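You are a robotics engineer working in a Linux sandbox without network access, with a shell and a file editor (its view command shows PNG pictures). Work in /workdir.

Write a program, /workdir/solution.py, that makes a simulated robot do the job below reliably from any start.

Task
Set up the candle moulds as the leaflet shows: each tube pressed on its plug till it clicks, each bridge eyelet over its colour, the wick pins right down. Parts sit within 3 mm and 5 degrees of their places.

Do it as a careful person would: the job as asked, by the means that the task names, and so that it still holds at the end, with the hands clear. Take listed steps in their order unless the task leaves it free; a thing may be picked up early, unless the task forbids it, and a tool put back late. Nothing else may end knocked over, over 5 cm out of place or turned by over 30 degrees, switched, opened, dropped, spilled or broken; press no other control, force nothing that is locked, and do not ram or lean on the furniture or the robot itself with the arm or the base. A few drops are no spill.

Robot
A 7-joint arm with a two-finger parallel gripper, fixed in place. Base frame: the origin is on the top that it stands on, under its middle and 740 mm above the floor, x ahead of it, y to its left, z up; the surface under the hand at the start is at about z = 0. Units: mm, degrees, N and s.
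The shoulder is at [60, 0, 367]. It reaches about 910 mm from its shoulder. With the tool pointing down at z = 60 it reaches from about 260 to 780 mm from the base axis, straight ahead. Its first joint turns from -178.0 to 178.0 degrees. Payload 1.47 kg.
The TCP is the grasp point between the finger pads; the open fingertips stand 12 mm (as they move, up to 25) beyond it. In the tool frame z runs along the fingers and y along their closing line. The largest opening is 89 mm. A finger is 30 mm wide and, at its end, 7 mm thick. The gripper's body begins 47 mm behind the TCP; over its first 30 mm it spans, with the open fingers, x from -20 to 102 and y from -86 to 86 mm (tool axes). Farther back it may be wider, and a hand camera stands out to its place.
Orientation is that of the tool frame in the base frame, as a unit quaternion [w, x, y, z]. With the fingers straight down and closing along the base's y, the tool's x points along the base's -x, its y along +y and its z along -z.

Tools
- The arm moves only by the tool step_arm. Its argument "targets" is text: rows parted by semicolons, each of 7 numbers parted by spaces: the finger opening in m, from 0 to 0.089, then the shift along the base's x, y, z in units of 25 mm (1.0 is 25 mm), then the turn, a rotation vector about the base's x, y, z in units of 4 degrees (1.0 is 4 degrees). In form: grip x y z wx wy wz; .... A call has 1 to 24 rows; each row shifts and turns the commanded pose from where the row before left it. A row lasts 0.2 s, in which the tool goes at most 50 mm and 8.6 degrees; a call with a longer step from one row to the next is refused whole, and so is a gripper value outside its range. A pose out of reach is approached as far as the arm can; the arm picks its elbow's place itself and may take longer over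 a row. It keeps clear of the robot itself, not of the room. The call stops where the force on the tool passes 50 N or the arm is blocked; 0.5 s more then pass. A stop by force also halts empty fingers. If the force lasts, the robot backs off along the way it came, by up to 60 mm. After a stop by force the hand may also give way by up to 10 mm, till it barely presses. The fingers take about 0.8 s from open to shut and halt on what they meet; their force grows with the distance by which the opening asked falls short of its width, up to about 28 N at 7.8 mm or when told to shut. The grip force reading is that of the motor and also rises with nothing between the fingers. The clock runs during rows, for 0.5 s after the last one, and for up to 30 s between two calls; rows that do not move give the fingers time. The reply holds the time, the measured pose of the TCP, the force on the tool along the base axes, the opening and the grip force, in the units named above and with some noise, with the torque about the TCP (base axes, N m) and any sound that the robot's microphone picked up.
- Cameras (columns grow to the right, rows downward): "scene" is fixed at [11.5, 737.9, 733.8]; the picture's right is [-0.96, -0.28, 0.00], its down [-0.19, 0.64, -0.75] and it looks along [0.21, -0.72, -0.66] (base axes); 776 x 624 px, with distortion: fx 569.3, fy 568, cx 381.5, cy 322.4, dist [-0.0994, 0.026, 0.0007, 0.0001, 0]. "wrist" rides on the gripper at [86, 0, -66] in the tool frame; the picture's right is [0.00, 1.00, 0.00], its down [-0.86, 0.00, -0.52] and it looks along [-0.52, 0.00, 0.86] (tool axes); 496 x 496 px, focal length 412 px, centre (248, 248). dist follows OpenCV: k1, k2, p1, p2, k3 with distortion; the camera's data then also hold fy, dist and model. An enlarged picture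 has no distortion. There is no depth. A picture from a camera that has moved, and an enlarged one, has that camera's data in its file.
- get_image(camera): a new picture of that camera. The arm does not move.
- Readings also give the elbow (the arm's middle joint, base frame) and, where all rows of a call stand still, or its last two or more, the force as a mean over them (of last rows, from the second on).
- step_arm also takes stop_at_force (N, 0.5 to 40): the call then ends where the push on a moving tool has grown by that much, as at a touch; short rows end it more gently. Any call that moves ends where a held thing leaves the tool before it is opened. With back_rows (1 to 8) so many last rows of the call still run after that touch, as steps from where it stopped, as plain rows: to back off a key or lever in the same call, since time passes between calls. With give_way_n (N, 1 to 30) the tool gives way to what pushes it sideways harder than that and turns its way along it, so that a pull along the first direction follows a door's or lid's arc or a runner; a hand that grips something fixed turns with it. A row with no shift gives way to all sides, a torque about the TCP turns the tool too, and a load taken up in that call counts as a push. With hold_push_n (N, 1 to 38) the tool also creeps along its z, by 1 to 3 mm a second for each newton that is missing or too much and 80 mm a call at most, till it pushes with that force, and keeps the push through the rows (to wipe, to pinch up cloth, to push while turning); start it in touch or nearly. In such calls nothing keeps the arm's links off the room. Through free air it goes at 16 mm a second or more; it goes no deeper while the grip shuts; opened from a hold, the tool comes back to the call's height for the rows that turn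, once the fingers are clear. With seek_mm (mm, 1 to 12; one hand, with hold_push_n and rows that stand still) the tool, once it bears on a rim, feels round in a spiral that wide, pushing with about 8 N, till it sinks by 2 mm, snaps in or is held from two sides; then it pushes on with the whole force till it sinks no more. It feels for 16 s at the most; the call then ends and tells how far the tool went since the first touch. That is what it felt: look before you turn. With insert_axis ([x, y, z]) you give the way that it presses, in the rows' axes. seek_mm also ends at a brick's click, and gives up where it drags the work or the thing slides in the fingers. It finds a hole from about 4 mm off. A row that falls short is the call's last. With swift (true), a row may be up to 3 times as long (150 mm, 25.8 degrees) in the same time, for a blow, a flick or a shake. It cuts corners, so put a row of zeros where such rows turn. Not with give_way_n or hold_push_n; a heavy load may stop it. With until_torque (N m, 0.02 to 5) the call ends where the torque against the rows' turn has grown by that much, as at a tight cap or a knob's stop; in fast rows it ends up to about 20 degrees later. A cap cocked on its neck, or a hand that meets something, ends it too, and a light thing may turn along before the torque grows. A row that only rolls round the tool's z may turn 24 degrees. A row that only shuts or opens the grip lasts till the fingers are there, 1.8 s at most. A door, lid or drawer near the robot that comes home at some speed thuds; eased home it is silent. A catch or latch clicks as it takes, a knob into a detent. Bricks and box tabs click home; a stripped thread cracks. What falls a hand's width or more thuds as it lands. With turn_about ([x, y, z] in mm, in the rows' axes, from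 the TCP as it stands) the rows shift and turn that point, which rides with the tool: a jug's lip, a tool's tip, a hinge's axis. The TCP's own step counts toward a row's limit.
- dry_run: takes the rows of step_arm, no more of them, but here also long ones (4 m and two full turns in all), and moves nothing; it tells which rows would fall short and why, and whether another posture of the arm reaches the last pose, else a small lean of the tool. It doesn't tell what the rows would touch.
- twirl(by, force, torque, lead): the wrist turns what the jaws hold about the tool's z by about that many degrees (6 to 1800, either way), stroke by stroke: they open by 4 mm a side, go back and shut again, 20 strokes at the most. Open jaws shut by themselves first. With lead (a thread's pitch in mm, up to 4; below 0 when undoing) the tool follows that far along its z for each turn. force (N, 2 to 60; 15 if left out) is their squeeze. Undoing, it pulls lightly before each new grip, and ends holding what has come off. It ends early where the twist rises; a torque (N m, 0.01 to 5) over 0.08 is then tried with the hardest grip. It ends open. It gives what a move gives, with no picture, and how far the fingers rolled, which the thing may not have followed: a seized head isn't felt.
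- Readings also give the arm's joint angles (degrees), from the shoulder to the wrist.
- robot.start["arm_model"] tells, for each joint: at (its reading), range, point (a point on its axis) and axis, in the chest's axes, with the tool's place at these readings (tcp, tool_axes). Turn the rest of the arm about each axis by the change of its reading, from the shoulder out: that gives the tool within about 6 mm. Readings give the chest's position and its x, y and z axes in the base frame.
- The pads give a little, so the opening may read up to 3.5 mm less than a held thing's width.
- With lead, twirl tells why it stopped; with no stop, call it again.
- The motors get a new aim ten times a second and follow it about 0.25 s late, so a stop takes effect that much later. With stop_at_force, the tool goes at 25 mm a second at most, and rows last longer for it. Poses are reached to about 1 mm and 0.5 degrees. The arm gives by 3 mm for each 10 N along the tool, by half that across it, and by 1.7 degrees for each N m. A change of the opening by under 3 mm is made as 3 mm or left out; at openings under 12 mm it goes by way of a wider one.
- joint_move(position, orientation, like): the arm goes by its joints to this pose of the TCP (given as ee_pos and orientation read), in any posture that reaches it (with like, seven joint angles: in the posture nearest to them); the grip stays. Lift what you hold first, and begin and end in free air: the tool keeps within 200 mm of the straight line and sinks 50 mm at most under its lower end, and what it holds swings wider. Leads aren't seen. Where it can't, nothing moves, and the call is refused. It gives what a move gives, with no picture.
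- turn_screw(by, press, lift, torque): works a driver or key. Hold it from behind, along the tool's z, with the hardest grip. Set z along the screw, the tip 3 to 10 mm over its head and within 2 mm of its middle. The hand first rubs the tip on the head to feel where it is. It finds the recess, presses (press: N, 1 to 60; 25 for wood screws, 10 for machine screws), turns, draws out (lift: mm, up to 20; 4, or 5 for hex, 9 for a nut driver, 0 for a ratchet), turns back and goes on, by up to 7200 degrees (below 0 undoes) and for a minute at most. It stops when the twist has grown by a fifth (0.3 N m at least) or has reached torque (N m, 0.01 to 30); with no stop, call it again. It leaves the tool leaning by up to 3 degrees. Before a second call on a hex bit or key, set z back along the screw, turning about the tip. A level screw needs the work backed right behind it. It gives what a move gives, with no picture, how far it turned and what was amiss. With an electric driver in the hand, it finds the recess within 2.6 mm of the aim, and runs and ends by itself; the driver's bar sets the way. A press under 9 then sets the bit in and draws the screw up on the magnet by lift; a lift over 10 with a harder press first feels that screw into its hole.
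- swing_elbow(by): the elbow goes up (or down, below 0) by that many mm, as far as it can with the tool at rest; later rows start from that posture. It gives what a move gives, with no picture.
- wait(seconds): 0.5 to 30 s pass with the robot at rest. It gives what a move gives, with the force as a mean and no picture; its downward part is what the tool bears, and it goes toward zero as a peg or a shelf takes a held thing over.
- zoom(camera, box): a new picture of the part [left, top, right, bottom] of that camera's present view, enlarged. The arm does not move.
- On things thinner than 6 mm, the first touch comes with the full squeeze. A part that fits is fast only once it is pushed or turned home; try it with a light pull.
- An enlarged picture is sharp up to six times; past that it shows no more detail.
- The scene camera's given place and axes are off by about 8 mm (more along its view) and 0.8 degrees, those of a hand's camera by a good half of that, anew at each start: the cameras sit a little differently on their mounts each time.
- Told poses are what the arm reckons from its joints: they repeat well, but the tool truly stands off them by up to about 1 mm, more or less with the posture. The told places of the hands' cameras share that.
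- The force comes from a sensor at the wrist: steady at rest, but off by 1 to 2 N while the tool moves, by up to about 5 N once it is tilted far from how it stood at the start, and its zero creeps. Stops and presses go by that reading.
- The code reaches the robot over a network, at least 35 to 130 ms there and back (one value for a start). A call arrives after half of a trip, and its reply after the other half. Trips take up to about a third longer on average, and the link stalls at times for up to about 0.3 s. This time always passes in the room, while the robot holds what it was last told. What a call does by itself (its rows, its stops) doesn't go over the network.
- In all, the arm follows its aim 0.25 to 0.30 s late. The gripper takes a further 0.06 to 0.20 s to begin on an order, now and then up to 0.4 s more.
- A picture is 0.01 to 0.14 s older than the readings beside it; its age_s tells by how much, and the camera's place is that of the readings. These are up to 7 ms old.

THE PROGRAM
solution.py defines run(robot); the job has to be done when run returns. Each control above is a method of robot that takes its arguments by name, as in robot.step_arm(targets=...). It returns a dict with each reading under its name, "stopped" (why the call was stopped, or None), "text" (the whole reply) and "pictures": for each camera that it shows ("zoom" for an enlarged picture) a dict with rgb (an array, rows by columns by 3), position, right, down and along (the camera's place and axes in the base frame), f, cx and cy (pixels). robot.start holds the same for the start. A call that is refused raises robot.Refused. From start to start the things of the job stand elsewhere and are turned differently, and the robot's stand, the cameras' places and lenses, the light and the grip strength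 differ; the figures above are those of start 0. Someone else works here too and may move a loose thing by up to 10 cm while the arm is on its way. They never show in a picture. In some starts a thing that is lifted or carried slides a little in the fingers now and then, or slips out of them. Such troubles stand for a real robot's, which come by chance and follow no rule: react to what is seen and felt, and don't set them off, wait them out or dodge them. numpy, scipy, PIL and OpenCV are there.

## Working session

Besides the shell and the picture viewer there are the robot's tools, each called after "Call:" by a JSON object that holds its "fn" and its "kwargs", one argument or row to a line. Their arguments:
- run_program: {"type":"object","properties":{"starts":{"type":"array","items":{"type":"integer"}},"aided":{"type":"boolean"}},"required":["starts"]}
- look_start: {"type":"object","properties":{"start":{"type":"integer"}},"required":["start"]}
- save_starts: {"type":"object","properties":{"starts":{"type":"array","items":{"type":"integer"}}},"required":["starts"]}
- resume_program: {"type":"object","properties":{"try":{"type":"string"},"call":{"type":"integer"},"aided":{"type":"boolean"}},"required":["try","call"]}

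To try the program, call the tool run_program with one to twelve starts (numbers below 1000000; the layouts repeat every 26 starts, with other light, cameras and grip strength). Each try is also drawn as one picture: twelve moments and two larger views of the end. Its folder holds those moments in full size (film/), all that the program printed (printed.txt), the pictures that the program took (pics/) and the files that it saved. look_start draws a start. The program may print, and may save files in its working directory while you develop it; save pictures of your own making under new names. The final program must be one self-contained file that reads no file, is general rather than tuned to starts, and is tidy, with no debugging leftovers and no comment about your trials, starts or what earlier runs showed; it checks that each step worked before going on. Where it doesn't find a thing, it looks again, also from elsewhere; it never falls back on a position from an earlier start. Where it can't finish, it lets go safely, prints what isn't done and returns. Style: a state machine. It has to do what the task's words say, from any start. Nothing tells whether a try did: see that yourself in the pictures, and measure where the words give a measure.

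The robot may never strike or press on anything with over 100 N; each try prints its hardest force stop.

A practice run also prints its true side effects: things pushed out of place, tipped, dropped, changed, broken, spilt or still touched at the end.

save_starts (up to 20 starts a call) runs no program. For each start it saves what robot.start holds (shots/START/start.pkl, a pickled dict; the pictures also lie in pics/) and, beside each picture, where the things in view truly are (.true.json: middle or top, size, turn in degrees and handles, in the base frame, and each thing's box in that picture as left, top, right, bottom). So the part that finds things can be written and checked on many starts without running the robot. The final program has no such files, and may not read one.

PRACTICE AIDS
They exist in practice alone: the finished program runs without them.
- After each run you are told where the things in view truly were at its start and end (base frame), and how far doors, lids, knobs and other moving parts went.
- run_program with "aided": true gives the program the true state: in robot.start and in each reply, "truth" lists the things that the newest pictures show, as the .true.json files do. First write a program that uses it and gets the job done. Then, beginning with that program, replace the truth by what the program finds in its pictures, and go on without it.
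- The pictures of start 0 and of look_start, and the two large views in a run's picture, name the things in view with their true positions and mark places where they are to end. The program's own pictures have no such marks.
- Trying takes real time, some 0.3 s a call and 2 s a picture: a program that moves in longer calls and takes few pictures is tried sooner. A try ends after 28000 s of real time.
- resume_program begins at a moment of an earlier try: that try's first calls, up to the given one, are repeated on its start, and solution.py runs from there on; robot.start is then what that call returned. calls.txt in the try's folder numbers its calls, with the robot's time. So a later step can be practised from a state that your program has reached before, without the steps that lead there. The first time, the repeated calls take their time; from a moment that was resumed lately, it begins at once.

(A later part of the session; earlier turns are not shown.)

```bash
cd /workdir && cat src/d_solids.py src/e_shapes.py src/f_vision.py
```

```text
# ---------------------------------------------------------------- solids and the parts' shapes


class Solid:
    """A box, or a cylinder round its z axis."""

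    def __init__(self, frame, half, is_round):
        self.frame, self.half, self.is_round = frame, np.array(half, float), is_round
        self.back = inverse(frame)

    def placed(self, t, grow=0.0):
        return Solid(t @ self.frame, self.half + grow, self.is_round)

    def distance(self, points):
        p = np.abs(points @ self.back[:3, :3].T + self.back[:3, 3])
        x, y, z = (p[..., i] - self.half[i] for i in range(3))
        if self.is_round:
            x = y = np.hypot(p[..., 0], p[..., 1]) - self.half[0]
            outside = np.hypot(np.maximum(x, 0), np.maximum(z, 0))
        else:
            outside = np.sqrt(np.maximum(x, 0) ** 2 + np.maximum(y, 0) ** 2 + np.maximum(z, 0) ** 2)
        return outside + np.minimum(np.maximum(np.maximum(x, y), z), 0)

    def crossing(self, start, end):
        """At what share of the way from start to end a line enters; inf where it misses."""
        a = start @ self.back[:3, :3].T + self.back[:3, 3]
        d = (end - start) @ self.back[:3, :3].T + 1e-9
        near, far = (-self.half - a) / d, (self.half - a) / d
        enter, leave = np.minimum(near, far).max(-1), np.maximum(near, far).min(-1)
        if self.is_round:
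            dd, ad = dot(d[..., :2], d[..., :2]), dot(a[..., :2], d[..., :2])
            square = ad ** 2 - dd * (dot(a[..., :2], a[..., :2]) - self.half[0] ** 2)
            root = np.sqrt(np.maximum(square, 0))
            enter, leave = np.maximum(enter, (-ad - root) / dd), np.minimum(leave, (-ad + root) / dd)
        return np.where((enter < leave) & (leave > 0) & (enter < 1), enter, np.inf)


def box(x, y, z):
    spans = np.array([x, y, z], float)
    return Solid(pose(spans.mean(1)), np.abs(spans[:, 1] - spans[:, 0]) / 2, False)


def cylinder(radius, low, high, x=0.0, y=0.0):
    return Solid(pose((x, y, (low + high) / 2)), (radius, radius, (high - low) / 2), True)


def hidden(solids, eye, points):
    out = np.zeros(np.broadcast_shapes(np.shape(eye), points.shape)[:-1], bool)
    for solid in solids:
        out |= np.isfinite(solid.crossing(eye, points))
    return out


def box_edges(solid):
    edges = []
    for corner in itertools.product((-1, 1), repeat=3):
        for i in range(3):
            if corner[i] < 0:
                edges.append(apply(solid.frame, solid.half * [corner, np.where(np.arange(3) == i, 1, corner)]))
    return edges


class Shape:
    """What a thing fills, and the edges by which it is seen.

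    rings are circles (x, z, radius) round the z direction, barrels are cylinders (x, radius, low, high)
    seen by their outline, and lines are straight edges.
    """

    def __init__(self, solids, rings=(), barrels=(), lines=(), spacing=2.5):
        self.solids, self.rings, self.barrels, self.lines, self.spacing = solids, rings, barrels, lines, spacing
        self.cores = [solid.placed(np.eye(4), -0.15) for solid in solids]

    def curves(self, eye):
        """Points and tangents of each edge, for an eye given in the shape's own frame."""
        for x, z, radius in self.rings:
            spokes = heading(np.linspace(0, 360, max(20, int(6.3 * radius / self.spacing)), endpoint=False))
            yield [x, 0, z] + radius * spokes, np.cross(EZ, spokes)
        lines = list(self.lines)
        for x, radius, low, high in self.barrels:
            to_eye = eye[:2] - [x, 0]
            if norm(to_eye) > 1.3 * radius:
                for side in (-1, 1):
                    spoke = radius * heading(bearing(to_eye) + side * np.degrees(np.arccos(radius / norm(to_eye))))
                    lines.append((spoke + [x, 0, low], spoke + [x, 0, high]))
        for a, b in np.array(lines, float):
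            count = int(np.clip(norm(b - a) / self.spacing, 2, 60))
            yield a + (np.arange(count)[:, None] + 0.5) / count * (b - a), np.tile(unit(b - a), (count, 1))

    def edges(self, eye):
        """The points and tangents of the edges that the shape itself does not hide, and their curves' numbers."""
        points, tangents = zip(*self.curves(eye))
        numbers = np.repeat(np.arange(len(points)), [len(p) for p in points])
        points, tangents = np.vstack(points), np.vstack(tangents)
        shown = ~hidden(self.cores, eye, points) & (norm(np.cross(tangents, unit(points - eye))) > 0.3)
        return points[shown], tangents[shown], numbers[shown]


COLOURS = ("red", "yellow", "teal")
TUBE_RADIUS = dict(zip(COLOURS, (16.0, 20.0, 24.0)))
SEAT_X = dict(zip(COLOURS, (-70.0, -6.0, 66.0)))
STAND_TOP, SEAT_FLOOR, POST_X, POST_SHOULDER, POST_TOP = 25.0, 20.0, 118.0, 108.0, 124.0
FLANGE_TOP, PLUG_HEIGHT, TUBE_LENGTH, BAND = 14.0, 22.0, 70.0, (52.0, 62.0)
BRIDGE_THICKNESS, PIN_NECK, PIN_LENGTH = 10.0, 92.0, 110.0
BOARD_TOP = 8.0


def plug_shape(radius):
    flange, spigot = radius + 1.5, radius - 2.7
    return Shape([cylinder(flange, 0, FLANGE_TOP), cylinder(spigot, FLANGE_TOP, 20), cylinder(spigot - 1.3, 20, 22)],
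                 rings=[(0, 0, flange), (0, FLANGE_TOP, flange), (0, FLANGE_TOP, spigot), (0, 20, spigot),
                        (0, PLUG_HEIGHT, spigot - 1.3)],
                 barrels=[(0, flange, 0, FLANGE_TOP), (0, spigot, FLANGE_TOP, 20)], spacing=2.0)


def tube_shape(radius):
    return Shape([cylinder(radius, 0, TUBE_LENGTH)],
                 rings=[(0, z, r) for z in (0, TUBE_LENGTH) for r in (radius, radius - 1.6)]
                 + [(0, z, radius + 0.3) for z in BAND],
                 barrels=[(0, radius, 0, TUBE_LENGTH)], spacing=2.0)


def stand_shape():
    base = box((-132, 132), (-42, 42), (0, STAND_TOP))
    posts = [(x, r, low, high) for x in (-POST_X, POST_X)
             for r, low, high in ((7.0, STAND_TOP, POST_SHOULDER), (4.0, POST_SHOULDER, POST_TOP - 1))]
    rings = [(SEAT_X[c], STAND_TOP, TUBE_RADIUS[c] + 3.3) for c in COLOURS]
    rings += [(x, z, r) for x in (-POST_X, POST_X) for z, r in ((POST_SHOULDER, 7.0), (POST_TOP, 3.0))]
    return Shape([base] + [cylinder(r, low, high, x) for x, r, low, high in posts], rings, posts,
                 [edge for edge in box_edges(base) if edge[:, 2].min() > 0])


def bridge_shape():
    bar = box((-130, 130), (-10, 10), (0, BRIDGE_THICKNESS))
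    rings = [(SEAT_X[c], BRIDGE_THICKNESS, r) for c in COLOURS for r in (7.5, 4.3)]
    rings += [(x, z, 4.7) for x in (-POST_X, POST_X) for z in (0, BRIDGE_THICKNESS)]
    return Shape([bar], rings, lines=box_edges(bar))


def pin_shape():
    return Shape([cylinder(1.5, 0, PIN_NECK), cylinder(7.5, 94.5, 107.5), cylinder(5, 107.5, PIN_LENGTH)],
                 rings=[(0, 94.5, 7.5), (0, 107.5, 7.5), (0, PIN_LENGTH, 5)],
                 barrels=[(0, 1.5, 2, PIN_NECK), (0, 7.5, 94.5, 107.5)], spacing=1.5)


def leaflet_shape():
    """An A3 card that leans back (toward +y) from its lower edge on the x axis, on a flat foot."""
    card = box((-210, 210), (0, 297), (-2, 0)).placed(turn(EX, 62))
    return Shape([card, box((-210, 210), (0, 193), (0, 2))], spacing=6,
                 lines=[edge for edge in box_edges(card) if (apply(turn(EX, -62), edge)[:, 2] > -1).all()])


PLUG = {c: plug_shape(TUBE_RADIUS[c]) for c in COLOURS}
TUBE = {c: tube_shape(TUBE_RADIUS[c]) for c in COLOURS}
STAND, BRIDGE, PIN, LEAFLET = stand_shape(), bridge_shape(), pin_shape(), leaflet_shape()


# ---------------------------------------------------------------- pictures

CAMERA_IN_TOOL = pose((86.3, 0, -66.5), np.array([[0, -0.856, -0.517], [1, 0, 0], [0, -0.517, 0.856]]))


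def finger_solids(opening):
    """What the fingers hide, in the tool frame."""
    face, tip = opening / 2, finger_reach(opening)
    return [box((-x, x), (side * (face - 0.7), side * (face + thick)), (tip + low, tip + high))
            for side in (-1, 1) for x, thick, low, high in ((17, 8.5, -14, 0.8), (17, 15, -42, -10), (17, 45, -75, -36))]


class View:
    """A picture with the camera that took it; mount is the correction of the camera's told pose."""

    def __init__(self, picture, mount=None, screens=()):
        self.rgb = np.asarray(picture["rgb"])[..., :3].astype(np.float32)
        axes = np.stack([picture["right"], picture["down"], picture["along"]], -1)
        self.told = pose(picture["position"], Rotation.from_matrix(axes).as_matrix())
        self.f, self.middle = picture["f"], np.array([picture["cx"], picture["cy"]]) - 0.5
        self.size = np.array(self.rgb.shape[1::-1])
        self.screens = list(screens)
        self.cache = {}
        self.remount(np.eye(4) if mount is None else mount)

    def remount(self, mount):
        self.pose = self.told @ mount
        self.eye = origin(self.pose)

    def depth(self, points):
        return (points - self.eye) @ z_axis(self.pose)

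    def project(self, points):
        p = (points - self.eye) @ self.pose[:3, :3]
        return self.middle + self.f * p[..., :2] / np.maximum(p[..., 2:], 1e-3)

    def rays(self, pixels):
        slopes = (np.asarray(pixels, float) - self.middle) / self.f
        return slopes @ self.pose[:3, :2].T + z_axis(self.pose)

    def at_height(self, pixels, z):
        rays = self.rays(pixels)
        return self.eye + rays * ((z - self.eye[2]) / np.minimum(rays[..., 2], -1e-3))[..., None]

    def shows(self, points, blockers=(), border=2):
        pixels = self.project(points)
        inside = ((pixels > border) & (pixels < self.size - 1 - border)).all(-1)
        inside[inside] = ~hidden(self.screens + list(blockers), self.eye, points[inside])
        return inside

    def tones(self, blur):
        """The picture's log brightness and two log colour ratios, blurred."""
        blur = round(blur, 1)
        if blur not in self.cache:
            r, g, b = np.moveaxis(np.log(cv2.GaussianBlur(self.rgb, (0, 0), blur) + 8), -1, 0)
            self.cache[blur] = np.dstack([(r + g + b) / 3, r - g, b - g])
        return self.cache[blur]


def sample(image, pixels):
    rows = np.asarray(pixels, np.float32).reshape(-1, 2)
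    count, width = len(rows), 1024
    rows = np.vstack([rows, np.zeros((width - count % width, 2), np.float32)]).reshape(-1, width, 2)
    values = cv2.remap(image, np.clip(rows, -9, 9999), None, cv2.INTER_LINEAR, borderMode=cv2.BORDER_REPLICATE)
    return values.reshape(-1, *image.shape[2:])[:count].reshape(pixels.shape[:-1] + image.shape[2:])


# ---------------------------------------------------------------- fitting a shape's edges to pictures

HALF_SCAN = 16


class Scan:
    """How strong the picture's edges are along short lines across a shape's expected edges."""

    def __init__(self, view, shape, at, reach, blockers):
        points, tangents, numbers = shape.edges(apply(inverse(at), view.eye))
        shown = view.shows(apply(at, points), blockers, border=6)
        self.view, self.own, self.numbers = view, points[shown], numbers[shown]
        self.points = apply(at, self.own)
        self.count = len(self.points)
        if self.count == 0:
            return
        self.pixels = view.project(self.points)
        tangents = unit(view.project(self.points + 0.1 * tangents[shown] @ at[:3, :3].T) - self.pixels)
        self.normals = tangents[:, ::-1] * [-1, 1]
        self.per_mm = view.f / np.median(view.depth(self.points))
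        self.step = max(0.6, reach * self.per_mm / HALF_SCAN)
        across = np.arange(-HALF_SCAN - 1, HALF_SCAN + 2)[:, None, None] * self.step * self.normals[:, None, None]
        beside = np.linspace(-1, 1, 5)[:, None] * max(2.0, 0.6 * self.per_mm) * tangents[:, None, None]
        tones = sample(view.tones(max(0.8, 0.6 * self.step)), self.pixels[:, None, None] + across + beside).mean(2)
        slope = (tones[:, 2:] - tones[:, :-2]) * [1, 0.8, 0.6]
        self.strength = norm(slope)
        self.noise = 0.012 + 1.5 * np.percentile(self.strength, 35)

    def support(self, width):
        """For each place on each line, how well an edge there agrees with the picture."""
        s = self.strength
        peaks = (s >= ndimage.maximum_filter1d(s, 3, axis=1)) * s ** 2 / (s ** 2 + (1.5 * self.noise) ** 2)
        peaks *= 0.6 + 0.4 * s / s.max(1, keepdims=True).clip(1e-6)
        peaks[:, [0, -1]] = 0
        places = np.arange(s.shape[1])
        spread = np.exp(-0.5 * ((places[:, None] - places) / width) ** 2)
        support = (peaks[:, :, None] * spread).max(1)
        support[:, [0, -1]] = support.mean(1, keepdims=True) * 0.5
        return support

    def nearest(self, width):
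        """The offset (pixels) of the best edge near the middle of each line, and how far it is trusted."""
        s = self.strength
        inner, before, after = s[:, 1:-1], s[:, :-2], s[:, 2:]
        offsets = np.arange(1 - HALF_SCAN, HALF_SCAN) + np.clip(
            0.5 * (after - before) / np.maximum(2 * inner - before - after, 1e-9), -0.5, 0.5)
        offsets = offsets * self.step
        trust = ((inner >= before) & (inner > after)) * inner ** 2 / (inner ** 2 + (1.5 * self.noise) ** 2)
        best = (trust * np.sqrt(inner) * np.exp(-0.5 * (offsets / width) ** 2)).argmax(1)
        rows = np.arange(self.count)
        return offsets[rows, best], trust[rows, best]

    def slopes(self, frame):
        """Pixels across each edge for a shift (mm) and a turn (degrees) of the shape in a frame's axes."""
        view = self.view
        across = self.normals @ view.pose[:3, :2].T * view.f
        across -= dot(self.normals, self.pixels - view.middle)[:, None] * z_axis(view.pose)
        across /= view.depth(self.points)[:, None]
        levers = np.radians(np.cross(self.points - origin(frame), across))
        return np.hstack([across @ frame[:3, :3], levers @ frame[:3, :3]])


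def nudge(frame, change):
    """The motion that a shift and a turn in a frame's axes amount to."""
    return frame @ pose(change[:3]) @ spin(change[3:]) @ inverse(frame)


def search_edges(scans, frame, spread):
    """The change within about spread that lays the most expected edges on seen ones."""
    random = np.random.default_rng(0)
    slopes = [scan.slopes(frame) / scan.step for scan in scans]

    def scores(changes, supports):
        total = 0
        for slope, support in zip(slopes, supports):
            places = np.clip(changes @ slope.T + HALF_SCAN + 0.5, 0, 2 * HALF_SCAN).astype(int)
            total = total + support[np.arange(len(support)), places].sum(1)
        return total / sum(map(len, slopes)) - 0.004 * ((changes / spread) ** 2).sum(1)

    changes = np.vstack([np.zeros(6), random.normal(size=(2500, 6)) * spread * random.uniform(0.4, 1.2, (2500, 1))])
    for width, keep, jitter in ((2.2, 40, 0.25), (1.6, 20, 0.12), (1.1, 8, 0.06), (0.9, 1, 0.0)):
        best = changes[np.argsort(-scores(changes, [scan.support(width) for scan in scans]))[:keep]]
        changes = np.vstack([best, np.repeat(best, 800 // keep, 0) + random.normal(size=(800, 6)) * spread * jitter])
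    return best[0]


def edge_equations(scan, width):
    """Each edge point's offset from the seen edge (pixels), its weight, and whether it lies on one."""
    width = max(width * scan.per_mm, 1.0)
    offsets, trust = scan.nearest(width)
    weights = trust * np.exp(-0.5 * (offsets / width) ** 2) / (0.7 ** 2 + (0.12 * scan.per_mm) ** 2)
    return offsets, weights, (trust > 0.3) & (np.abs(offsets) < max(0.35 * scan.per_mm, 1.2))


def fit(shape, at, views, spread, frame=None, blockers=(), reaches=(6.0, 2.5)):
    """Moves pose at till the shape's edges lie on those in the views; also gives the share that do.

    spread is how far it may be off: a shift and a turn along the axes of frame.
    """
    frame = pose(origin(at)) if frame is None else frame
    spread = np.maximum(np.array(spread, float), 1e-4)

    def scan_all(reach):
        scans = [Scan(view, shape, at, reach, blockers) for view in views]
        return [scan for scan in scans if scan.count >= 5]

    total = np.zeros(6)
    for reach in reaches:
        scans = scan_all(reach)
        if scans:
            change = search_edges(scans, frame, spread * reach / reaches[0])
            motion = nudge(frame, change)
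            at, frame, total = motion @ at, motion @ frame, total + change
    agreement = 0.0
    for width in (0.6, 0.45, 0.3, 0.3, 0.2, 0.2):
        scans = scan_all(1.2)
        if not scans:
            break
        slopes = np.vstack([scan.slopes(frame) for scan in scans])
        offsets, weights, agrees = (np.concatenate(v) for v in zip(*(edge_equations(s, width) for s in scans)))
        normal = slopes.T @ (slopes * weights[:, None]) / 6 + np.diag(spread ** -2)
        change = np.linalg.solve(normal, slopes.T @ (offsets * weights) / 6 - total / spread ** 2)
        motion = nudge(frame, change)
        at, frame, total, agreement = motion @ at, motion @ frame, total + change, agrees.mean()
    return at, agreement


def calibrate(shape, at, groups, sightings):
    """The camera's mount, and the level pose of a shape that stands on the table, from several places.

    groups holds the views of each place, sightings the shape's pose as fitted to them with the told mount.
    """
    rows = []
    for views, seen in zip(groups, sightings):
        for view in views:
            scan = Scan(view, shape, seen, 1.2, ())
            if scan.count:
                offsets, weights, _ = edge_equations(scan, 0.2)
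                rows.append((view, scan.own, scan.pixels + offsets[:, None] * scan.normals, scan.normals,
                             np.sqrt(weights / 6), groups.index(views)))
    spread = np.array([4, 4, 6, 0.5, 0.5, 0.5, 50, 50, 10] + [0.3, 0.3, 0.3, 0.04, 0.04, 0.04] * len(groups))

    def unpack(x):
        return nudge(np.eye(4), x[:6]), at @ flat(x[6], x[7], 0, x[8])

    def misses(x):
        mount, place = unpack(x)
        mounts = [mount @ nudge(np.eye(4), play) for play in x[9:].reshape(-1, 6)]
        out = [x / spread]
        for view, own, pixels, normals, weights, group in rows:
            view.remount(mounts[group])
            out.append(dot(view.project(apply(place, own)) - pixels, normals) * weights)
        return np.concatenate(out)

    x = np.zeros(len(spread))
    for _ in range(3):
        now = misses(x)
        slopes = np.stack([misses(x + 1e-3 * step) - now for step in np.eye(len(x))], -1) / 1e-3
        x -= np.linalg.lstsq(slopes, now, rcond=None)[0]
    mount, place = unpack(x)
    for view in itertools.chain(*groups):
        view.remount(mount)
    return mount, place, np.abs(x[9:] / spread[9:]).max()
```

```bash
cd /workdir && cat dev/dv.py dev/xlib.py tmp/mont.py; cat solution.py | head -120; ls shots/0 shots/0/pics; cat shots/0/pics/*wrist*.true.json | head -60
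```

```text
import pickle,json,sys,os,glob,time
for _n in sorted(glob.glob('/workdir/src/*.py')): exec(compile(open(_n).read(),_n,'exec'))
np.set_printoptions(precision=2,suppress=True,linewidth=170)
def Tof(r):
    q=r['orientation']; return pose(r['ee_pos'],Rotation.from_quat([*q[1:],q[0]]).as_matrix())
def logviews(run):
    out={}
    for i,(tag,r,last) in enumerate(pickle.load(open(glob.glob(f'/workdir/runs/{run}*')[0]+'/log.pkl','rb'))):
        if r.get('pictures'):
            T=Tof(last); v=View(list(r['pictures'].values())[0],screens=[s.placed(T) for s in finger_solids(last['opening'])]); v.tag=tag; v.tool=T; v.opening=last['opening']; out[i]=v
    return out
def draw(v,items,scale=1,text='',gamma=.75):
    im=(255*(v.rgb[:,:,::-1]/255)**gamma).astype(np.uint8); im=cv2.resize(im,None,fx=scale,fy=scale,interpolation=cv2.INTER_CUBIC if scale>1 else cv2.INTER_AREA)
    for it in items:
        s=Scan(v,it[0],it[1],1.2,it[2] if len(it)>2 else ())
        if s.count:
            ok=edge_equations(s,.2)[2]
            for p,o in zip(s.pixels,ok): cv2.circle(im,tuple(int(x*8) for x in (p+.5)*scale-.5),9,(0,255,0) if o else (255,0,255),-1,cv2.LINE_AA,3)
    cv2.putText(im,text,(3,14),0,.5,(0,255,255)); return im
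def sheet(ims,cols=4,name='a'):
    h=max(i.shape[0] for i in ims); w=max(i.shape[1] for i in ims)
    ims=[np.pad(i,((0,h-i.shape[0]),(0,w-i.shape[1]),(0,0))) for i in ims]
    while len(ims)%cols: ims.append(ims[0]*0)
    cv2.imwrite(f'/workdir/tmp/{name}.png',np.vstack([np.hstack(ims[i:i+cols]) for i in range(0,len(ims),cols)]))
import numpy as np, pickle, os
from scipy.spatial.transform import Rotation as Rot
def qR(q): return Rot.from_quat([q[1],q[2],q[3],q[0]]).as_matrix()
def Rq(R):
    q=Rot.from_matrix(R).as_quat(); return [float(q[3]),float(q[0]),float(q[1]),float(q[2])]
DOWN=np.diag([-1.,1,-1])
def ori(yaw,tilt=0,roll=0):
    return Rot.from_euler('z',yaw,degrees=True).as_matrix()@Rot.from_euler('y',tilt,degrees=True).as_matrix()@Rot.from_euler('x',roll,degrees=True).as_matrix()@DOWN
class X:
    def __init__(s,robot):
        s.r=robot; s.last=robot.start; s.p=np.array(s.last['ee_pos'],float); s.R=qR(s.last['orientation']); s.g=0.089; s.log=[]; s.n=0
    def rec(s,r,tag):
        if 'ee_pos' in r: s.last=r
        s.n+=1
        s.log.append((tag,{k:v for k,v in r.items()},{k:v for k,v in s.last.items() if k not in('pictures','truth')}))
        return r
    def go(s,p=None,R=None,g=None,step=45,hold=2,say=True,**kw):
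        p=s.p if p is None else np.array(p,float); R=s.R if R is None else R
        if g is not None: s.g=g/1000
        w=Rot.from_matrix(R@s.R.T).as_rotvec(degrees=True); d=p-s.p
        n=int(max(1,np.ceil(np.linalg.norm(d)/step),np.ceil(np.linalg.norm(w)/8)))
        rows=['%.4f %.5f %.5f %.5f %.5f %.5f %.5f'%(s.g,*(d/n/25),*(w/n/4))]*n+['%.4f 0 0 0 0 0 0'%s.g]*hold
        for i in range(0,len(rows),24):
            r=s.rec(s.r.step_arm(targets=';'.join(rows[i:i+24]),**kw),'go')
            if r['stopped']: break
        if r['stopped'] or np.linalg.norm(np.array(r['ee_pos'])-p)>3:
            print('  !!',r['text'].replace('\n',' | '))
            s.p=np.array(r['ee_pos']); s.R=qR(r['orientation'])
        else: s.p,s.R=p,R
        if say: print('go',np.round(p,1),r['ee_pos'],r['joint angles'],r['wrist_force'],r['opening'],r['grasp_force'],r['time_s'])
        return r
    def jm(s,p,R,like=None):
        kw={} if like is None else {'like':[float(x) for x in like]}
        r=s.rec(s.r.joint_move(position=[float(x) for x in p],orientation=Rq(R),**kw),'jm')
        s.p=np.array(p,float); s.R=R
        print('jm',np.round(p,1),r['text'].replace('\n',' | '))
        return r
    def cam(s,name='wrist'):
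        if name=='wrist':
            p=np.array(s.last['ee_pos']);R=qR(s.last['orientation'])
            return dict(position=p+R@[86,0,-66],right=R[:,1],down=R@[-.856,0,-.517],along=R@[-.517,0,.856],f=411.9,cx=248,cy=248)
        return s.r.start['pictures']['scene']
    def pic(s,name='wrist',tag=''):
        return s.rec(s.r.get_image(camera=name),tag)
    def zoom(s,P,size,name='wrist',tag=''):
        c=s.cam(name); d=np.array(P)-c['position']; z=d@c['along']
        u=c['cx']+c['f']*(d@c['right'])/z; v=c['cy']+c['f']*(d@c['down'])/z; h=c['f']*size/z/2
        W,H=(496,496) if name=='wrist' else (776,624)
        b=[int(max(0,u-h)),int(max(0,v-h)),int(min(W,u+h)),int(min(H,v+h))]
        try: return s.rec(s.r.zoom(camera=name,box=b),tag)
        except s.r.Refused as e: print('zoom refused',b,e)
    def aim(s,P,R,dist):
        return np.array(P)-dist*(R@[-.517,0,.856])-R@[86,0,-66]
    def save(s): pickle.dump(s.log,open('log.pkl','wb'))
def thing(robot,name): return [t for t in robot.start['truth'] if t['name']==name]
def canon(p,R):
    J=postures(pose(p,R),np.arange(-170,171,2.))
    c=np.nan_to_num((J[:,2]/40)**2+(J[:,4]/120)**2+np.maximum(0,25-joint_margin(J))**2/50,nan=1e9)
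    return J[np.argmin(c)]
def goj(x,p,R):
    q=canon(p,R); t0=x.last['time_s']; q0=np.array(x.last['joint angles'])
    try: r=x.rec(x.r.joint_move(position=[float(v) for v in p],orientation=Rq(R),like=[float(v) for v in q]),'jm')
    except (x.r.Refused,ValueError) as e: print('refused',p,q,e); return None
    x.p=np.array(p,float); x.R=R
    print('jm',np.round(p,1),r['ee_pos'],np.round(q,1),r['joint angles'],'dq',np.abs(q-q0).max().round(),'dt',round(r['time_s']-t0,1),r['stopped'] or '')
    return r
import sys,cv2,numpy as np
out,cols,w=sys.argv[1],int(sys.argv[2]),int(sys.argv[3])
ims=[]
for f in sys.argv[4:]:
    im=cv2.imread(f); im=cv2.resize(im,(w,int(im.shape[0]*w/im.shape[1])),interpolation=cv2.INTER_AREA if w<im.shape[1] else cv2.INTER_CUBIC)
    cv2.putText(im,f.split('/')[-1][:-4],(3,14),0,0.45,(0,255,255),1); ims.append(im)
h=max(i.shape[0] for i in ims)
ims=[np.pad(i,((0,h-i.shape[0]),(0,0),(0,0))) for i in ims]
while len(ims)%cols: ims.append(np.zeros_like(ims[0]))
cv2.imwrite(out,np.vstack([np.hstack(ims[i:i+cols]) for i in range(0,len(ims),cols)]))
"""Sets up the candle moulds: plugs, tubes, bridge and wick pins, in the leaflet's order.

Units are mm, degrees and N, in the robot's base frame unless a name says otherwise.
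"""
import copy
import itertools

import cv2
import numpy as np
from scipy import ndimage
from scipy.spatial.transform import Rotation

# ---------------------------------------------------------------- geometry

EX, EY, EZ = np.eye(3)


class Trouble(Exception):
    """A step did not work."""


def norm(v):
    return np.linalg.norm(v, axis=-1)


def unit(v):
    v = np.asarray(v, float)
    return v / np.maximum(norm(v)[..., None], 1e-12)


def dot(a, b):
    return (a * b).sum(-1)


def wrap(angle):
    return (angle + 180.0) % 360.0 - 180.0


def angle_between(a, b):
    return np.degrees(np.arccos(np.clip(dot(unit(a), unit(b)), -1, 1)))


def bearing(v):
    return np.degrees(np.arctan2(v[..., 1], v[..., 0]))


def heading(angle):
    a = np.radians(angle)
    return np.stack([np.cos(a), np.sin(a), np.zeros_like(a)], -1)


def pose(position=(0, 0, 0), axes=None):
    """A 4x4 pose, or an array of them."""
    position = np.asarray(position, float)
    axes = np.eye(3) if axes is None else np.asarray(axes, float)
    out = np.zeros(np.broadcast_shapes(position.shape[:-1], axes.shape[:-2]) + (4, 4))
    out[..., :3, :3], out[..., :3, 3], out[..., 3, 3] = axes, position, 1
    return out


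def spin(vector):
    """The pose that turns about the origin by a rotation vector."""
    vector = np.asarray(vector, float)
    axes = Rotation.from_rotvec(vector.reshape(-1, 3), degrees=True).as_matrix()
    return pose(axes=axes.reshape(vector.shape[:-1] + (3, 3)))


def turn(axis, angle):
    return spin(np.asarray(angle, float)[..., None] * axis)


def inverse(t):
    axes = np.swapaxes(t[..., :3, :3], -1, -2)
    return pose(-(axes @ t[..., :3, 3:])[..., 0], axes)


def apply(t, points):
    return np.asarray(points, float) @ np.swapaxes(t[..., :3, :3], -1, -2) + (
        t[..., None, :3, 3] if t.ndim > 2 else t[:3, 3])


def origin(t):
    return t[..., :3, 3]


def z_axis(t):
    return t[..., :3, 2]


def shifted(t, by):
    return pose(by) @ t


def rotation_between(a, b):
    """The rotation vector that turns the axes of pose a into those of pose b."""
    return Rotation.from_matrix(b[:3, :3] @ a[:3, :3].T).as_rotvec(degrees=True)


def moved(t, shift, rotation):
    """Pose t, turned about its own origin and shifted."""
    return pose(origin(t) + shift, spin(rotation)[..., :3, :3] @ t[:3, :3])


def blend(a, b, shares):
    shares = np.asarray(shares, float)[..., None]
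    return moved(a, shares * (origin(b) - origin(a)), shares * rotation_between(a, b))


def along(position, axis):
    """A pose with this z axis, and its x axis level."""
    z = unit(axis)
    x = np.cross(EZ, z)
    x = unit(x) if norm(x) > 1e-6 else EX
    return pose(position, np.stack([x, np.cross(z, x), z], -1))


def flat(x, y, z, yaw):
    return pose(np.stack(np.broadcast_arrays(x, y, z), -1)) @ turn(EZ, yaw)


shots/0:
pics
start.pkl

shots/0/pics:
000_scene.json
000_scene.png
000_scene.true.json
000_wrist.json
000_wrist.png
000_wrist.true.json
{"time_s": 0.0, "things": [{"name": "candle mould stand", "centre": [283.0, 79.0, 62.0], "size": [264.0, 84.0, 124.0], "yaw": -73.0, "tilt": 0, "foot_top_z": [0.0, 124.0], "box": [0, 56, 96, 188]}, {"name": "red mould plug", "centre": [119.0, 319.0, 16.0], "size": [35.0, 35.0, 22.0], "yaw": -142.0, "tilt": 19, "foot_top_z": [-3.0, 34.0]}, {"name": "wick pin", "centre": [225.0, -151.0, 63.0], "size": [15.0, 15.0, 110.0], "yaw": -90.0, "tilt": 1, "foot_top_z": [8.0, 118.0]}, {"name": "yellow mould plug", "centre": [243.0, 290.0, 19.0], "size": [43.0, 43.0, 22.0], "yaw": 171.0, "tilt": 0, "foot_top_z": [8.0, 30.0], "box": [141, 79, 195, 136]}, {"name": "wick pin", "centre": [225.0, -211.0, 63.0], "size": [15.0, 15.0, 110.0], "yaw": -90.0, "tilt": 1, "foot_top_z": [8.0, 118.0]}, {"name": "teal mould plug", "centre": [315.0, 305.0, 19.0], "size": [51.0, 51.0, 22.0], "yaw": -90.0, "tilt": 0, "foot_top_z": [8.0, 30.0], "box": [164, 159, 221, 216]}, {"name": "wick pin", "centre": [225.0, -271.0, 63.0], "size": [15.0, 15.0, 110.0], "yaw": -90.0, "tilt": 1, "foot_top_z": [8.0, 118.0]}, {"name": "pin bridge", "centre": [155.0, -210.0, 21.0], "size": [260.0, 20.0, 10.0], "yaw": -90.0, "tilt": 0, "foot_top_z": [16.0, 26.0]}, {"name":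 "slim mould tube", "centre": [179.0, 406.0, 24.0], "size": [32.0, 32.0, 70.0], "yaw": -96.0, "tilt": 90, "foot_top_z": [8.0, 40.0], "box": [286, 0, 340, 75]}, {"name": "middle mould tube", "centre": [240.0, 395.0, 43.0], "size": [40.0, 40.0, 70.0], "yaw": -90.0, "tilt": 0, "foot_top_z": [8.0, 78.0], "box": [270, 77, 330, 151]}, {"name": "stout mould tube", "centre": [306.0, 411.0, 32.0], "size": [48.0, 48.0, 70.0], "yaw": -66.0, "tilt": 90, "foot_top_z": [8.0, 56.0], "box": [275, 137, 343, 233]}, {"name": "tube board", "centre": [245.0, 350.0, 4.0], "size": [180.0, 230.0, 8.0], "yaw": -90.0, "tilt": 0, "foot_top_z": [0.0, 8.0], "box": [121, 0, 357, 226]}, {"name": "purple towel", "centre": [211.0, 621.0, 28.0], "corners": [[118.0, 682.0, 24.0], [120.0, 558.0, 13.0], [302.0, 558.0, 25.0], [295.0, 682.0, 36.0]], "top_z": 71.0, "own_corners": [[150.0, 677.0, 55.0], [118.0, 568.0, 33.0], [268.0, 558.0, 38.0], [302.0, 674.0, 8.0]], "lies_open": 0.18}, {"name": "green linen box", "centre": [210.0, 620.0, 35.0], "size": [140.0, 200.0, 70.0], "yaw": -90.0, "tilt": 0, "foot_top_z": [0.0, 70.0], "box": [457, 21, 496, 205]}, {"name": "leaflet", "centre": [492.0, 106.0, 133.0], "size": [420.0, 193.0, 265.0], "yaw": -94.0, "tilt": 0, "foot_top_z": [0.0, 265.0], "box": [0, 254, 217, 496]}]}
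```

View /workdir/start0/pics/000_scene.png

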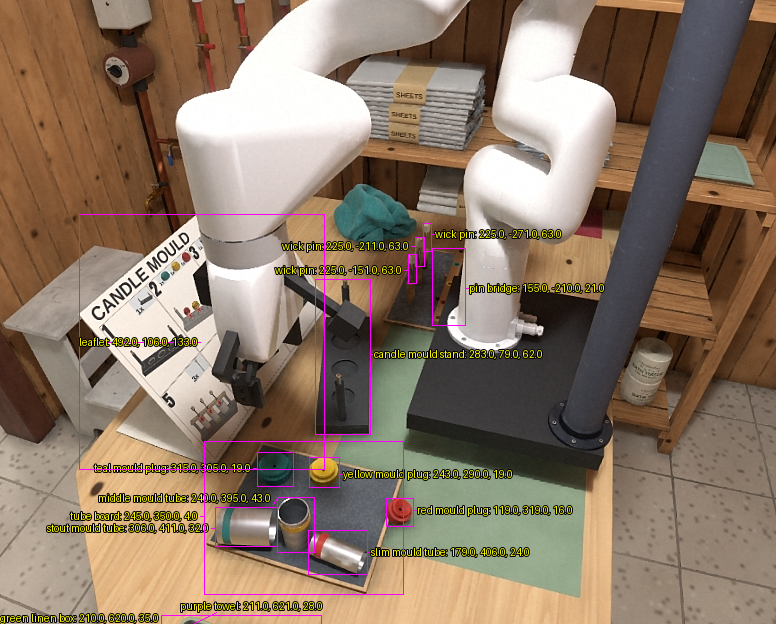

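```bash
cd /workdir && cat > tmp/lay.py <<'E'
import json,glob,numpy as np
for s in range(26):
    t=json.load(open(f'shots/{s}/pics/000_scene.true.json'))['things']
    o=[]
    for n in ['candle mould stand','tube board','pin board','pin bridge','leaflet','green linen box']:
        x=[a for a in t if a['name']==n]
        o.append('%s(%4d,%4d,%4d)'%(n.split()[-1][:2],*x[0]['centre'][:2],x[0]['yaw']) if x else ' '*18)
    import pickle
    st=pickle.load(open(f'shots/{s}/start.pkl','rb'))
    print('%2d'%s,*o,np.round(st['ee_pos']).astype(int),np.round(st['pictures']['scene']['position']).astype(int))
E
python tmp/lay.py; python - <<'E'
import json,collections
c=collections.Counter()
for s in range(26):
    for t in json.load(open(f'/workdir/shots/{s}/pics/000_scene.true.json'))['things']: c[t['name']]+=1
print(c)
E
```

```text
 0 st( 283,  79, -73) bo( 245, 350, -90)                    br( 155,-210, -90) le( 492, 106, -94) bo( 210, 620, -90) [259 353 299] [ 12 738 734]
 1 st( 321,-258, -91) bo( 295,   0, -90)                    br( 170,-572, -78) le( 531,-236, -92)                    [ 502 -182  289] [-103 -846  854]
 2 st( 268,  87,-109) bo( 241, 352, -87)                                       le( 493, 142, -90)                    [431 316 302] [-168  825  427]
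 3 st( 463,  18,-135)                    bo( 185,-122,-139) br( 162, -96,-139) le( 633,-152,-135)                    [ 464 -196  311] [438 585 872]
 4 st( 480,  97, -51)                    bo( 198,-141,-135) br( 173,-117,-135) le( 638,-133,-132)                    [ 430 -170  317] [510 786 660]
 5 st( 281,   0, -74)                    bo( 156,-309, -83) br( 121,-314, -83)                                       [ 237 -325  297] [-177 -875  354]
 6 st( 272,  93, -81)                                                          le( 491,  70, -91)                    [434 -17 365] [-80 773 637]
 7 st( 306, 162,-180) bo( 301, 386, -87)                    br( 202,-151, -94) le( 553, 160, -89)                    [392 362 345] [-124  560  858]
 8 st( 296,  86,  15)                    bo( 215,-262, -87) br( 180,-264, -87) le( 555,  40, -90)                    [ 416 -130  337] [-197 1050  697]
 9 st( 288,-107,-138) bo( 460, 116,-134)                                                          bo( 622, 325,-135) [412 140 371] [ 509 1056  627]
10 st( 302, 188,   6)                                       br( 205,-160, -90) le( 560, 132, -90)                    [482  48 363] [ 25 721 788]
11 st( 359,  11, -61)                    bo(  57,-212,-135) br(  32,-187,-135) le( 491,-223,-135)                    [ 371 -340  267] [504 559 841]
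12 st( 315, -68,-138)                                                          le( 481,-224,-135)                    [ 432 -235  358] [361 636 799]
13 st( 323,-366, -95)                    bo( 222,-663, -84) br( 187,-667, -84)                                       [  92 -461  348] [ -23 -940  838]
14 st( 277,   6, -88) bo( 245, 250, -90)                                       le( 485, -84, -96)                    [463   0 275] [ 20 499 877]
15 st( 326, -69,-138)                    bo(  57,-212,-135) br(  32,-187,-135) le( 491,-223,-135)                    [ 257 -408  295] [472 508 855]
16 st( 279, -88,-136) bo( 462, 130,-135)                                       le( 449,-235,-138) bo( 622, 325,-135) [456  82 291] [ 444  793 1075]
17 st( 310, 233, -95) bo( 295, 500, -90)                    br( 192, -64, -86)                                       [114 459 331] [ -44 1038  390]
18 st( 275,  85, -90)                    bo( 190,-210, -90)                    le( 485, 103, -90)                    [459 -62 310] [-83 715 675]
19 st( 322, -59,-129)                    bo(  57,-212,-135) br(  32,-187,-135) le( 491,-223,-135)                    [ 213 -291  327] [471 575 801]
20 st( 319, -57,-142)                    bo(  57,-212,-135) br(  32,-187,-135) le( 490,-217,-136)                    [ 315 -215  330] [455 647 738]
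21 st( 459,  73, -69) bo( 633, 216,-135)                    br( 150,-101,-129)                                       [355 252 285] [ 601 1108  807]
22 st( 323, -62, -86)                    bo( 235,-357, -85) br( 200,-360, -85) le( 556, -75, -88)                    [ 326 -156  297] [-239 -565  778]
23 st( 269, -94, -89) bo( 250, 157, -89)                    br( 144,-404, -87) le( 505,-191, -90)                    [425  66 337] [ -18 -695  831]
24 st( 267, -12,-104)                    bo( 190,-310, -90) br( 155,-310, -90) le( 498, -74, -92)                    [ 330 -385  268] [-123 -678  749]
25 st( 308, 241,  -2)                    bo( 219, -58, -83) br( 184, -62, -83) le( 555, 240, -90)                    [367 135 274] [-33 846 703]
Counter({'wick pin': 76, 'candle mould stand': 26, 'yellow mould plug': 26, 'teal mould plug': 26, 'middle mould tube': 26, 'stout mould tube': 26, 'red mould plug': 25, 'slim mould tube': 23, 'leaflet': 21, 'pin bridge': 19, 'pin board': 13, 'tube board': 10, 'teal t-shirt': 5, 'purple towel': 3, 'green linen box': 3})
```

```bash
cd /workdir && python - <<'E'
import pickle,json,collections
L=pickle.load(open('runs/007_start4/log.pkl','rb'))
seen=set()
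for tag,r,last in L:
    k=tuple(sorted(r))
    if k not in seen:
        seen.add(k); print(tag,k); print('   ',r['text'][:600].replace('\n',' | '))
c=collections.Counter()
for s in range(26):
    for t in json.load(open(f'/workdir/shots/{s}/pics/000_scene.true.json'))['things']:
        if 'tube' in t['name'] and 'board' not in t['name'] or 'plug' in t['name']: c[(t['name'].split()[-1],t['tilt'])]+=1
print(sorted(c.items()))
E
ls runs/007_start4; head -30 runs/007_start4/calls.txt | cut -c1-200
```

```text
jm ('chest axes', 'chest position', 'ee_pos', 'elbow', 'grasp_force', 'joint angles', 'moment', 'opening', 'orientation', 'pictures', 'stopped', 'text', 'time_s', 'truth', 'wrist_force')
    time_s: 3.7 | ee_pos: [380.3, -0.1, 380.5] | orientation: [0.001, 1.0, -0.001, 0.003] | wrist_force: [0.0, 0.2, 0.2] | moment: [-0.02, 0.01, 0.0] | opening: 88.8 | grasp_force: 0.1 | joint angles: [-1.0, -31.4, 0.9, 137.0, 0.4, 74.1, -0.3] | elbow: [-48.0, 3.0, 644.9] | chest position: [-0.0, -0.0, 367.0] | chest axes: [[1.0, 0.0, 0.0], [0.0, 1.0, 0.0], [0.0, 0.0, 1.0]]
go ('chest axes', 'chest position', 'ee_pos', 'elbow', 'grasp_force', 'joint angles', "joints allow a turn about the tool's z of", 'mean force', 'moment', 'opening', 'orientation', 'pictures', 'stopped', 'text', 'time_s', 'truth', 'wrist_force')
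    time_s: 8.5 | ee_pos: [653.4, 121.3, 56.9] | orientation: [0.001, 0.432, 0.902, 0.0] | wrist_force: [-0.1, 0.3, 0.5] | mean force: [0.1, 0.12, -0.02] | moment: [-0.03, -0.02, 0.0] | opening: 66.7 | grasp_force: 0.0 | joint angles: [12.4, 48.5, -1.0, 92.6, 1.1, 38.8, -117.9] | elbow: [308.9, 54.0, 522.0] | joints allow a turn about the tool's z of: [320.0, -80.0] | chest position: [-0.0, -0.0, 367.0] | chest axes: [[1.0, 0.0, 0.0], [0.0, 1.0, 0.0], [0.0, 0.0, 1.0]]
fine ('chest axes', 'chest position', 'ee_pos', 'elbow', 'grasp_force', 'joint angles', "joints allow a turn about the tool's z of", 'moment', 'opening', 'orientation', 'pictures', 'stopped', 'text', 'time_s', 'truth', 'wrist_force')
    time_s: 10.5 | ee_pos: [653.5, 121.1, 37.5] | orientation: [0.001, 0.432, 0.902, 0.0] | wrist_force: [-0.1, 0.0, 0.2] | moment: [-0.01, -0.01, 0.0] | opening: 66.7 | grasp_force: 0.0 | joint angles: [12.3, 51.1, -0.8, 91.8, 1.0, 37.1, -117.8] | elbow: [315.1, 55.0, 510.0] | joints allow a turn about the tool's z of: [320.0, -80.0] | chest position: [-0.0, -0.0, 367.0] | chest axes: [[1.0, 0.0, 0.0], [0.0, 1.0, 0.0], [0.0, 0.0, 1.0]]
plug in hand ('pictures', 'stopped', 'taken', 'text', 'truth')
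    taken
raw ('chest axes', 'chest position', 'ee_pos', 'elbow', 'grasp_force', 'joint angles', "joints allow a turn about the tool's z of", 'moment', 'opening', 'orientation', 'pictures', 'stopped', 'stopped in row 10', 'text', 'time_s', 'truth', 'wrist_force')
    time_s: 22.9 | ee_pos: [521.1, 45.5, 49.3] | orientation: [0.001, 0.432, 0.902, 0.0] | wrist_force: [-0.3, -0.1, 0.7] | moment: [0.0, -0.01, 0.0] | opening: 49.9 | grasp_force: 27.5 | joint angles: [8.3, 31.1, -2.3, 128.7, 3.3, 20.1, -125.5] | elbow: [255.0, 26.0, 591.0] | joints allow a turn about the tool's z of: [340.0, -100.0] | chest position: [-0.0, -0.0, 367.0] | chest axes: [[1.0, 0.0, 0.0], [0.0, 1.0, 0.0], [0.0, 0.0, 1.0]] | stopped in row 10: the force on the tool changed by as much as was asked; the commanded pose now lies on the row's line, as far along as the tool got
go ('chest axes', 'chest position', 'ee_pos', 'elbow', 'grasp_force', 'joint angles', "joints allow a turn about the tool's z of", 'mean force', 'moment', 'opening', 'orientation', 'pictures', 'stopped', 'stopped in row 3', 'text', 'time_s', 'truth', 'wrist_force')
    time_s: 35.2 | ee_pos: [598.9, 197.6, 38.6] | orientation: [0.0, 0.432, 0.902, -0.002] | wrist_force: [-0.7, -1.0, 3.1] | mean force: [-0.66, -0.88, 5.5] | moment: [0.04, 0.03, 0.0] | opening: 33.1 | grasp_force: 0.1 | joint angles: [17.8, 46.3, 2.5, 100.9, -3.6, 32.9, -106.2] | elbow: [296.1, 78.2, 531.0] | joints allow a turn about the tool's z of: [320.0, -100.0] | chest position: [-0.0, -0.0, 367.0] | chest axes: [[1.0, 0.0, 0.0001], [0.0, 1.0, 0.0], [-0.0001, 0.0, 1.0]] | stopped in row 3: the held thing left the tool; the commanded pose is now the measured one
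plugs ('3.02 times; it has an f, cx and cy of its own', 'pictures', 'stopped', 'text', 'truth')
    3.02 times; it has an f, cx and cy of its own
raw ('chest axes', 'chest position', 'ee_pos', 'elbow', 'grasp_force', 'joint angles', "joints allow a turn about the tool's z of", 'moment', 'opening', 'orientation', 'pictures', 'stopped', 'stopped in row 9', 'text', 'time_s', 'truth', 'wrist_force')
    time_s: 94.4 | ee_pos: [521.7, 45.5, 104.2] | orientation: [-0.001, 0.942, 0.336, -0.001] | wrist_force: [-0.4, -0.3, 0.9] | moment: [0.04, 0.03, 0.0] | opening: 48.1 | grasp_force: 28.1 | joint angles: [8.3, 22.4, -2.5, 129.8, 2.0, 28.0, -35.0] | elbow: [219.1, 20.9, 618.2] | joints allow a turn about the tool's z of: [250.0, -180.0] | chest position: [-0.0, -0.0, 367.0] | chest axes: [[1.0, 0.0, 0.0], [0.0, 1.0, 0.0], [0.0, 0.0, 1.0]] | stopped in row 9: the force on the tool changed by as much as was asked; the commanded pose now lies on the row's line, as far along as the tool got
raw ('chest axes', 'chest position', 'ee_pos', 'elbow', 'grasp_force', 'heard', 'joint angles', "joints allow a turn about the tool's z of", 'mean force', 'moment', 'opening', 'orientation', 'pictures', 'stopped', 'text', 'time_s', 'truth', 'wrist_force')
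    time_s: 101.7 | ee_pos: [522.1, 45.5, 102.4] | orientation: [0.001, 0.942, 0.335, 0.001] | wrist_force: [-4.8, -1.3, 15.7] | mean force: [-4.7, -1.44, 15.6] | moment: [0.01, 0.15, 0.01] | opening: 47.6 | grasp_force: 27.9 | joint angles: [8.3, 22.7, -2.5, 129.9, 2.0, 27.3, -34.9] | elbow: [220.0, 20.9, 616.9] | joints allow a turn about the tool's z of: [250.0, -180.0] | chest position: [-0.1, -0.0, 367.0] | chest axes: [[1.0, 0.0, 0.0003], [0.0, 1.0, 0.0], [-0.0003, 0.0, 1.0]] | heard: snap
tube ('4.56 times; it has an f, cx and cy of its own', 'pictures', 'stopped', 'text', 'truth')
    4.56 times; it has an f, cx and cy of its own
[(('plug', 0), 68), (('plug', 12), 1), (('plug', 15), 1), (('plug', 16), 1), (('plug', 17), 1), (('plug', 19), 3), (('plug', 27), 1), (('plug', 28), 1), (('tube', 0), 22), (('tube', 90), 52), (('tube', 99), 1)]
calls.txt
film
film.png
log.pkl
pics
printed.txt
solution.py
1 3.7 s joint_move
2 6.9 s joint_move
3 8.5 s step_arm
4 9.7 s step_arm
5 10.5 s step_arm
6 11.3 s step_arm
7 12.1 s step_arm
8 14.2 s step_arm
9 16.0 s step_arm
10 16.1 s get_image
11 17.9 s step_arm
12 19.5 s step_arm
13 20.3 s step_arm
14 20.4 s get_image
15 22.9 s step_arm
16 24.5 s step_arm
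17 26.3 s step_arm
18 27.8 s joint_move
19 29.4 s step_arm
20 30.6 s step_arm
21 31.4 s step_arm
22 32.2 s step_arm
23 33.0 s step_arm
24 35.2 s step_arm
25 37.0 s step_arm
26 37.0 s get_image
27 38.9 s step_arm
28 40.5 s step_arm
29 41.3 s step_arm
30 42.1 s step_arm
```

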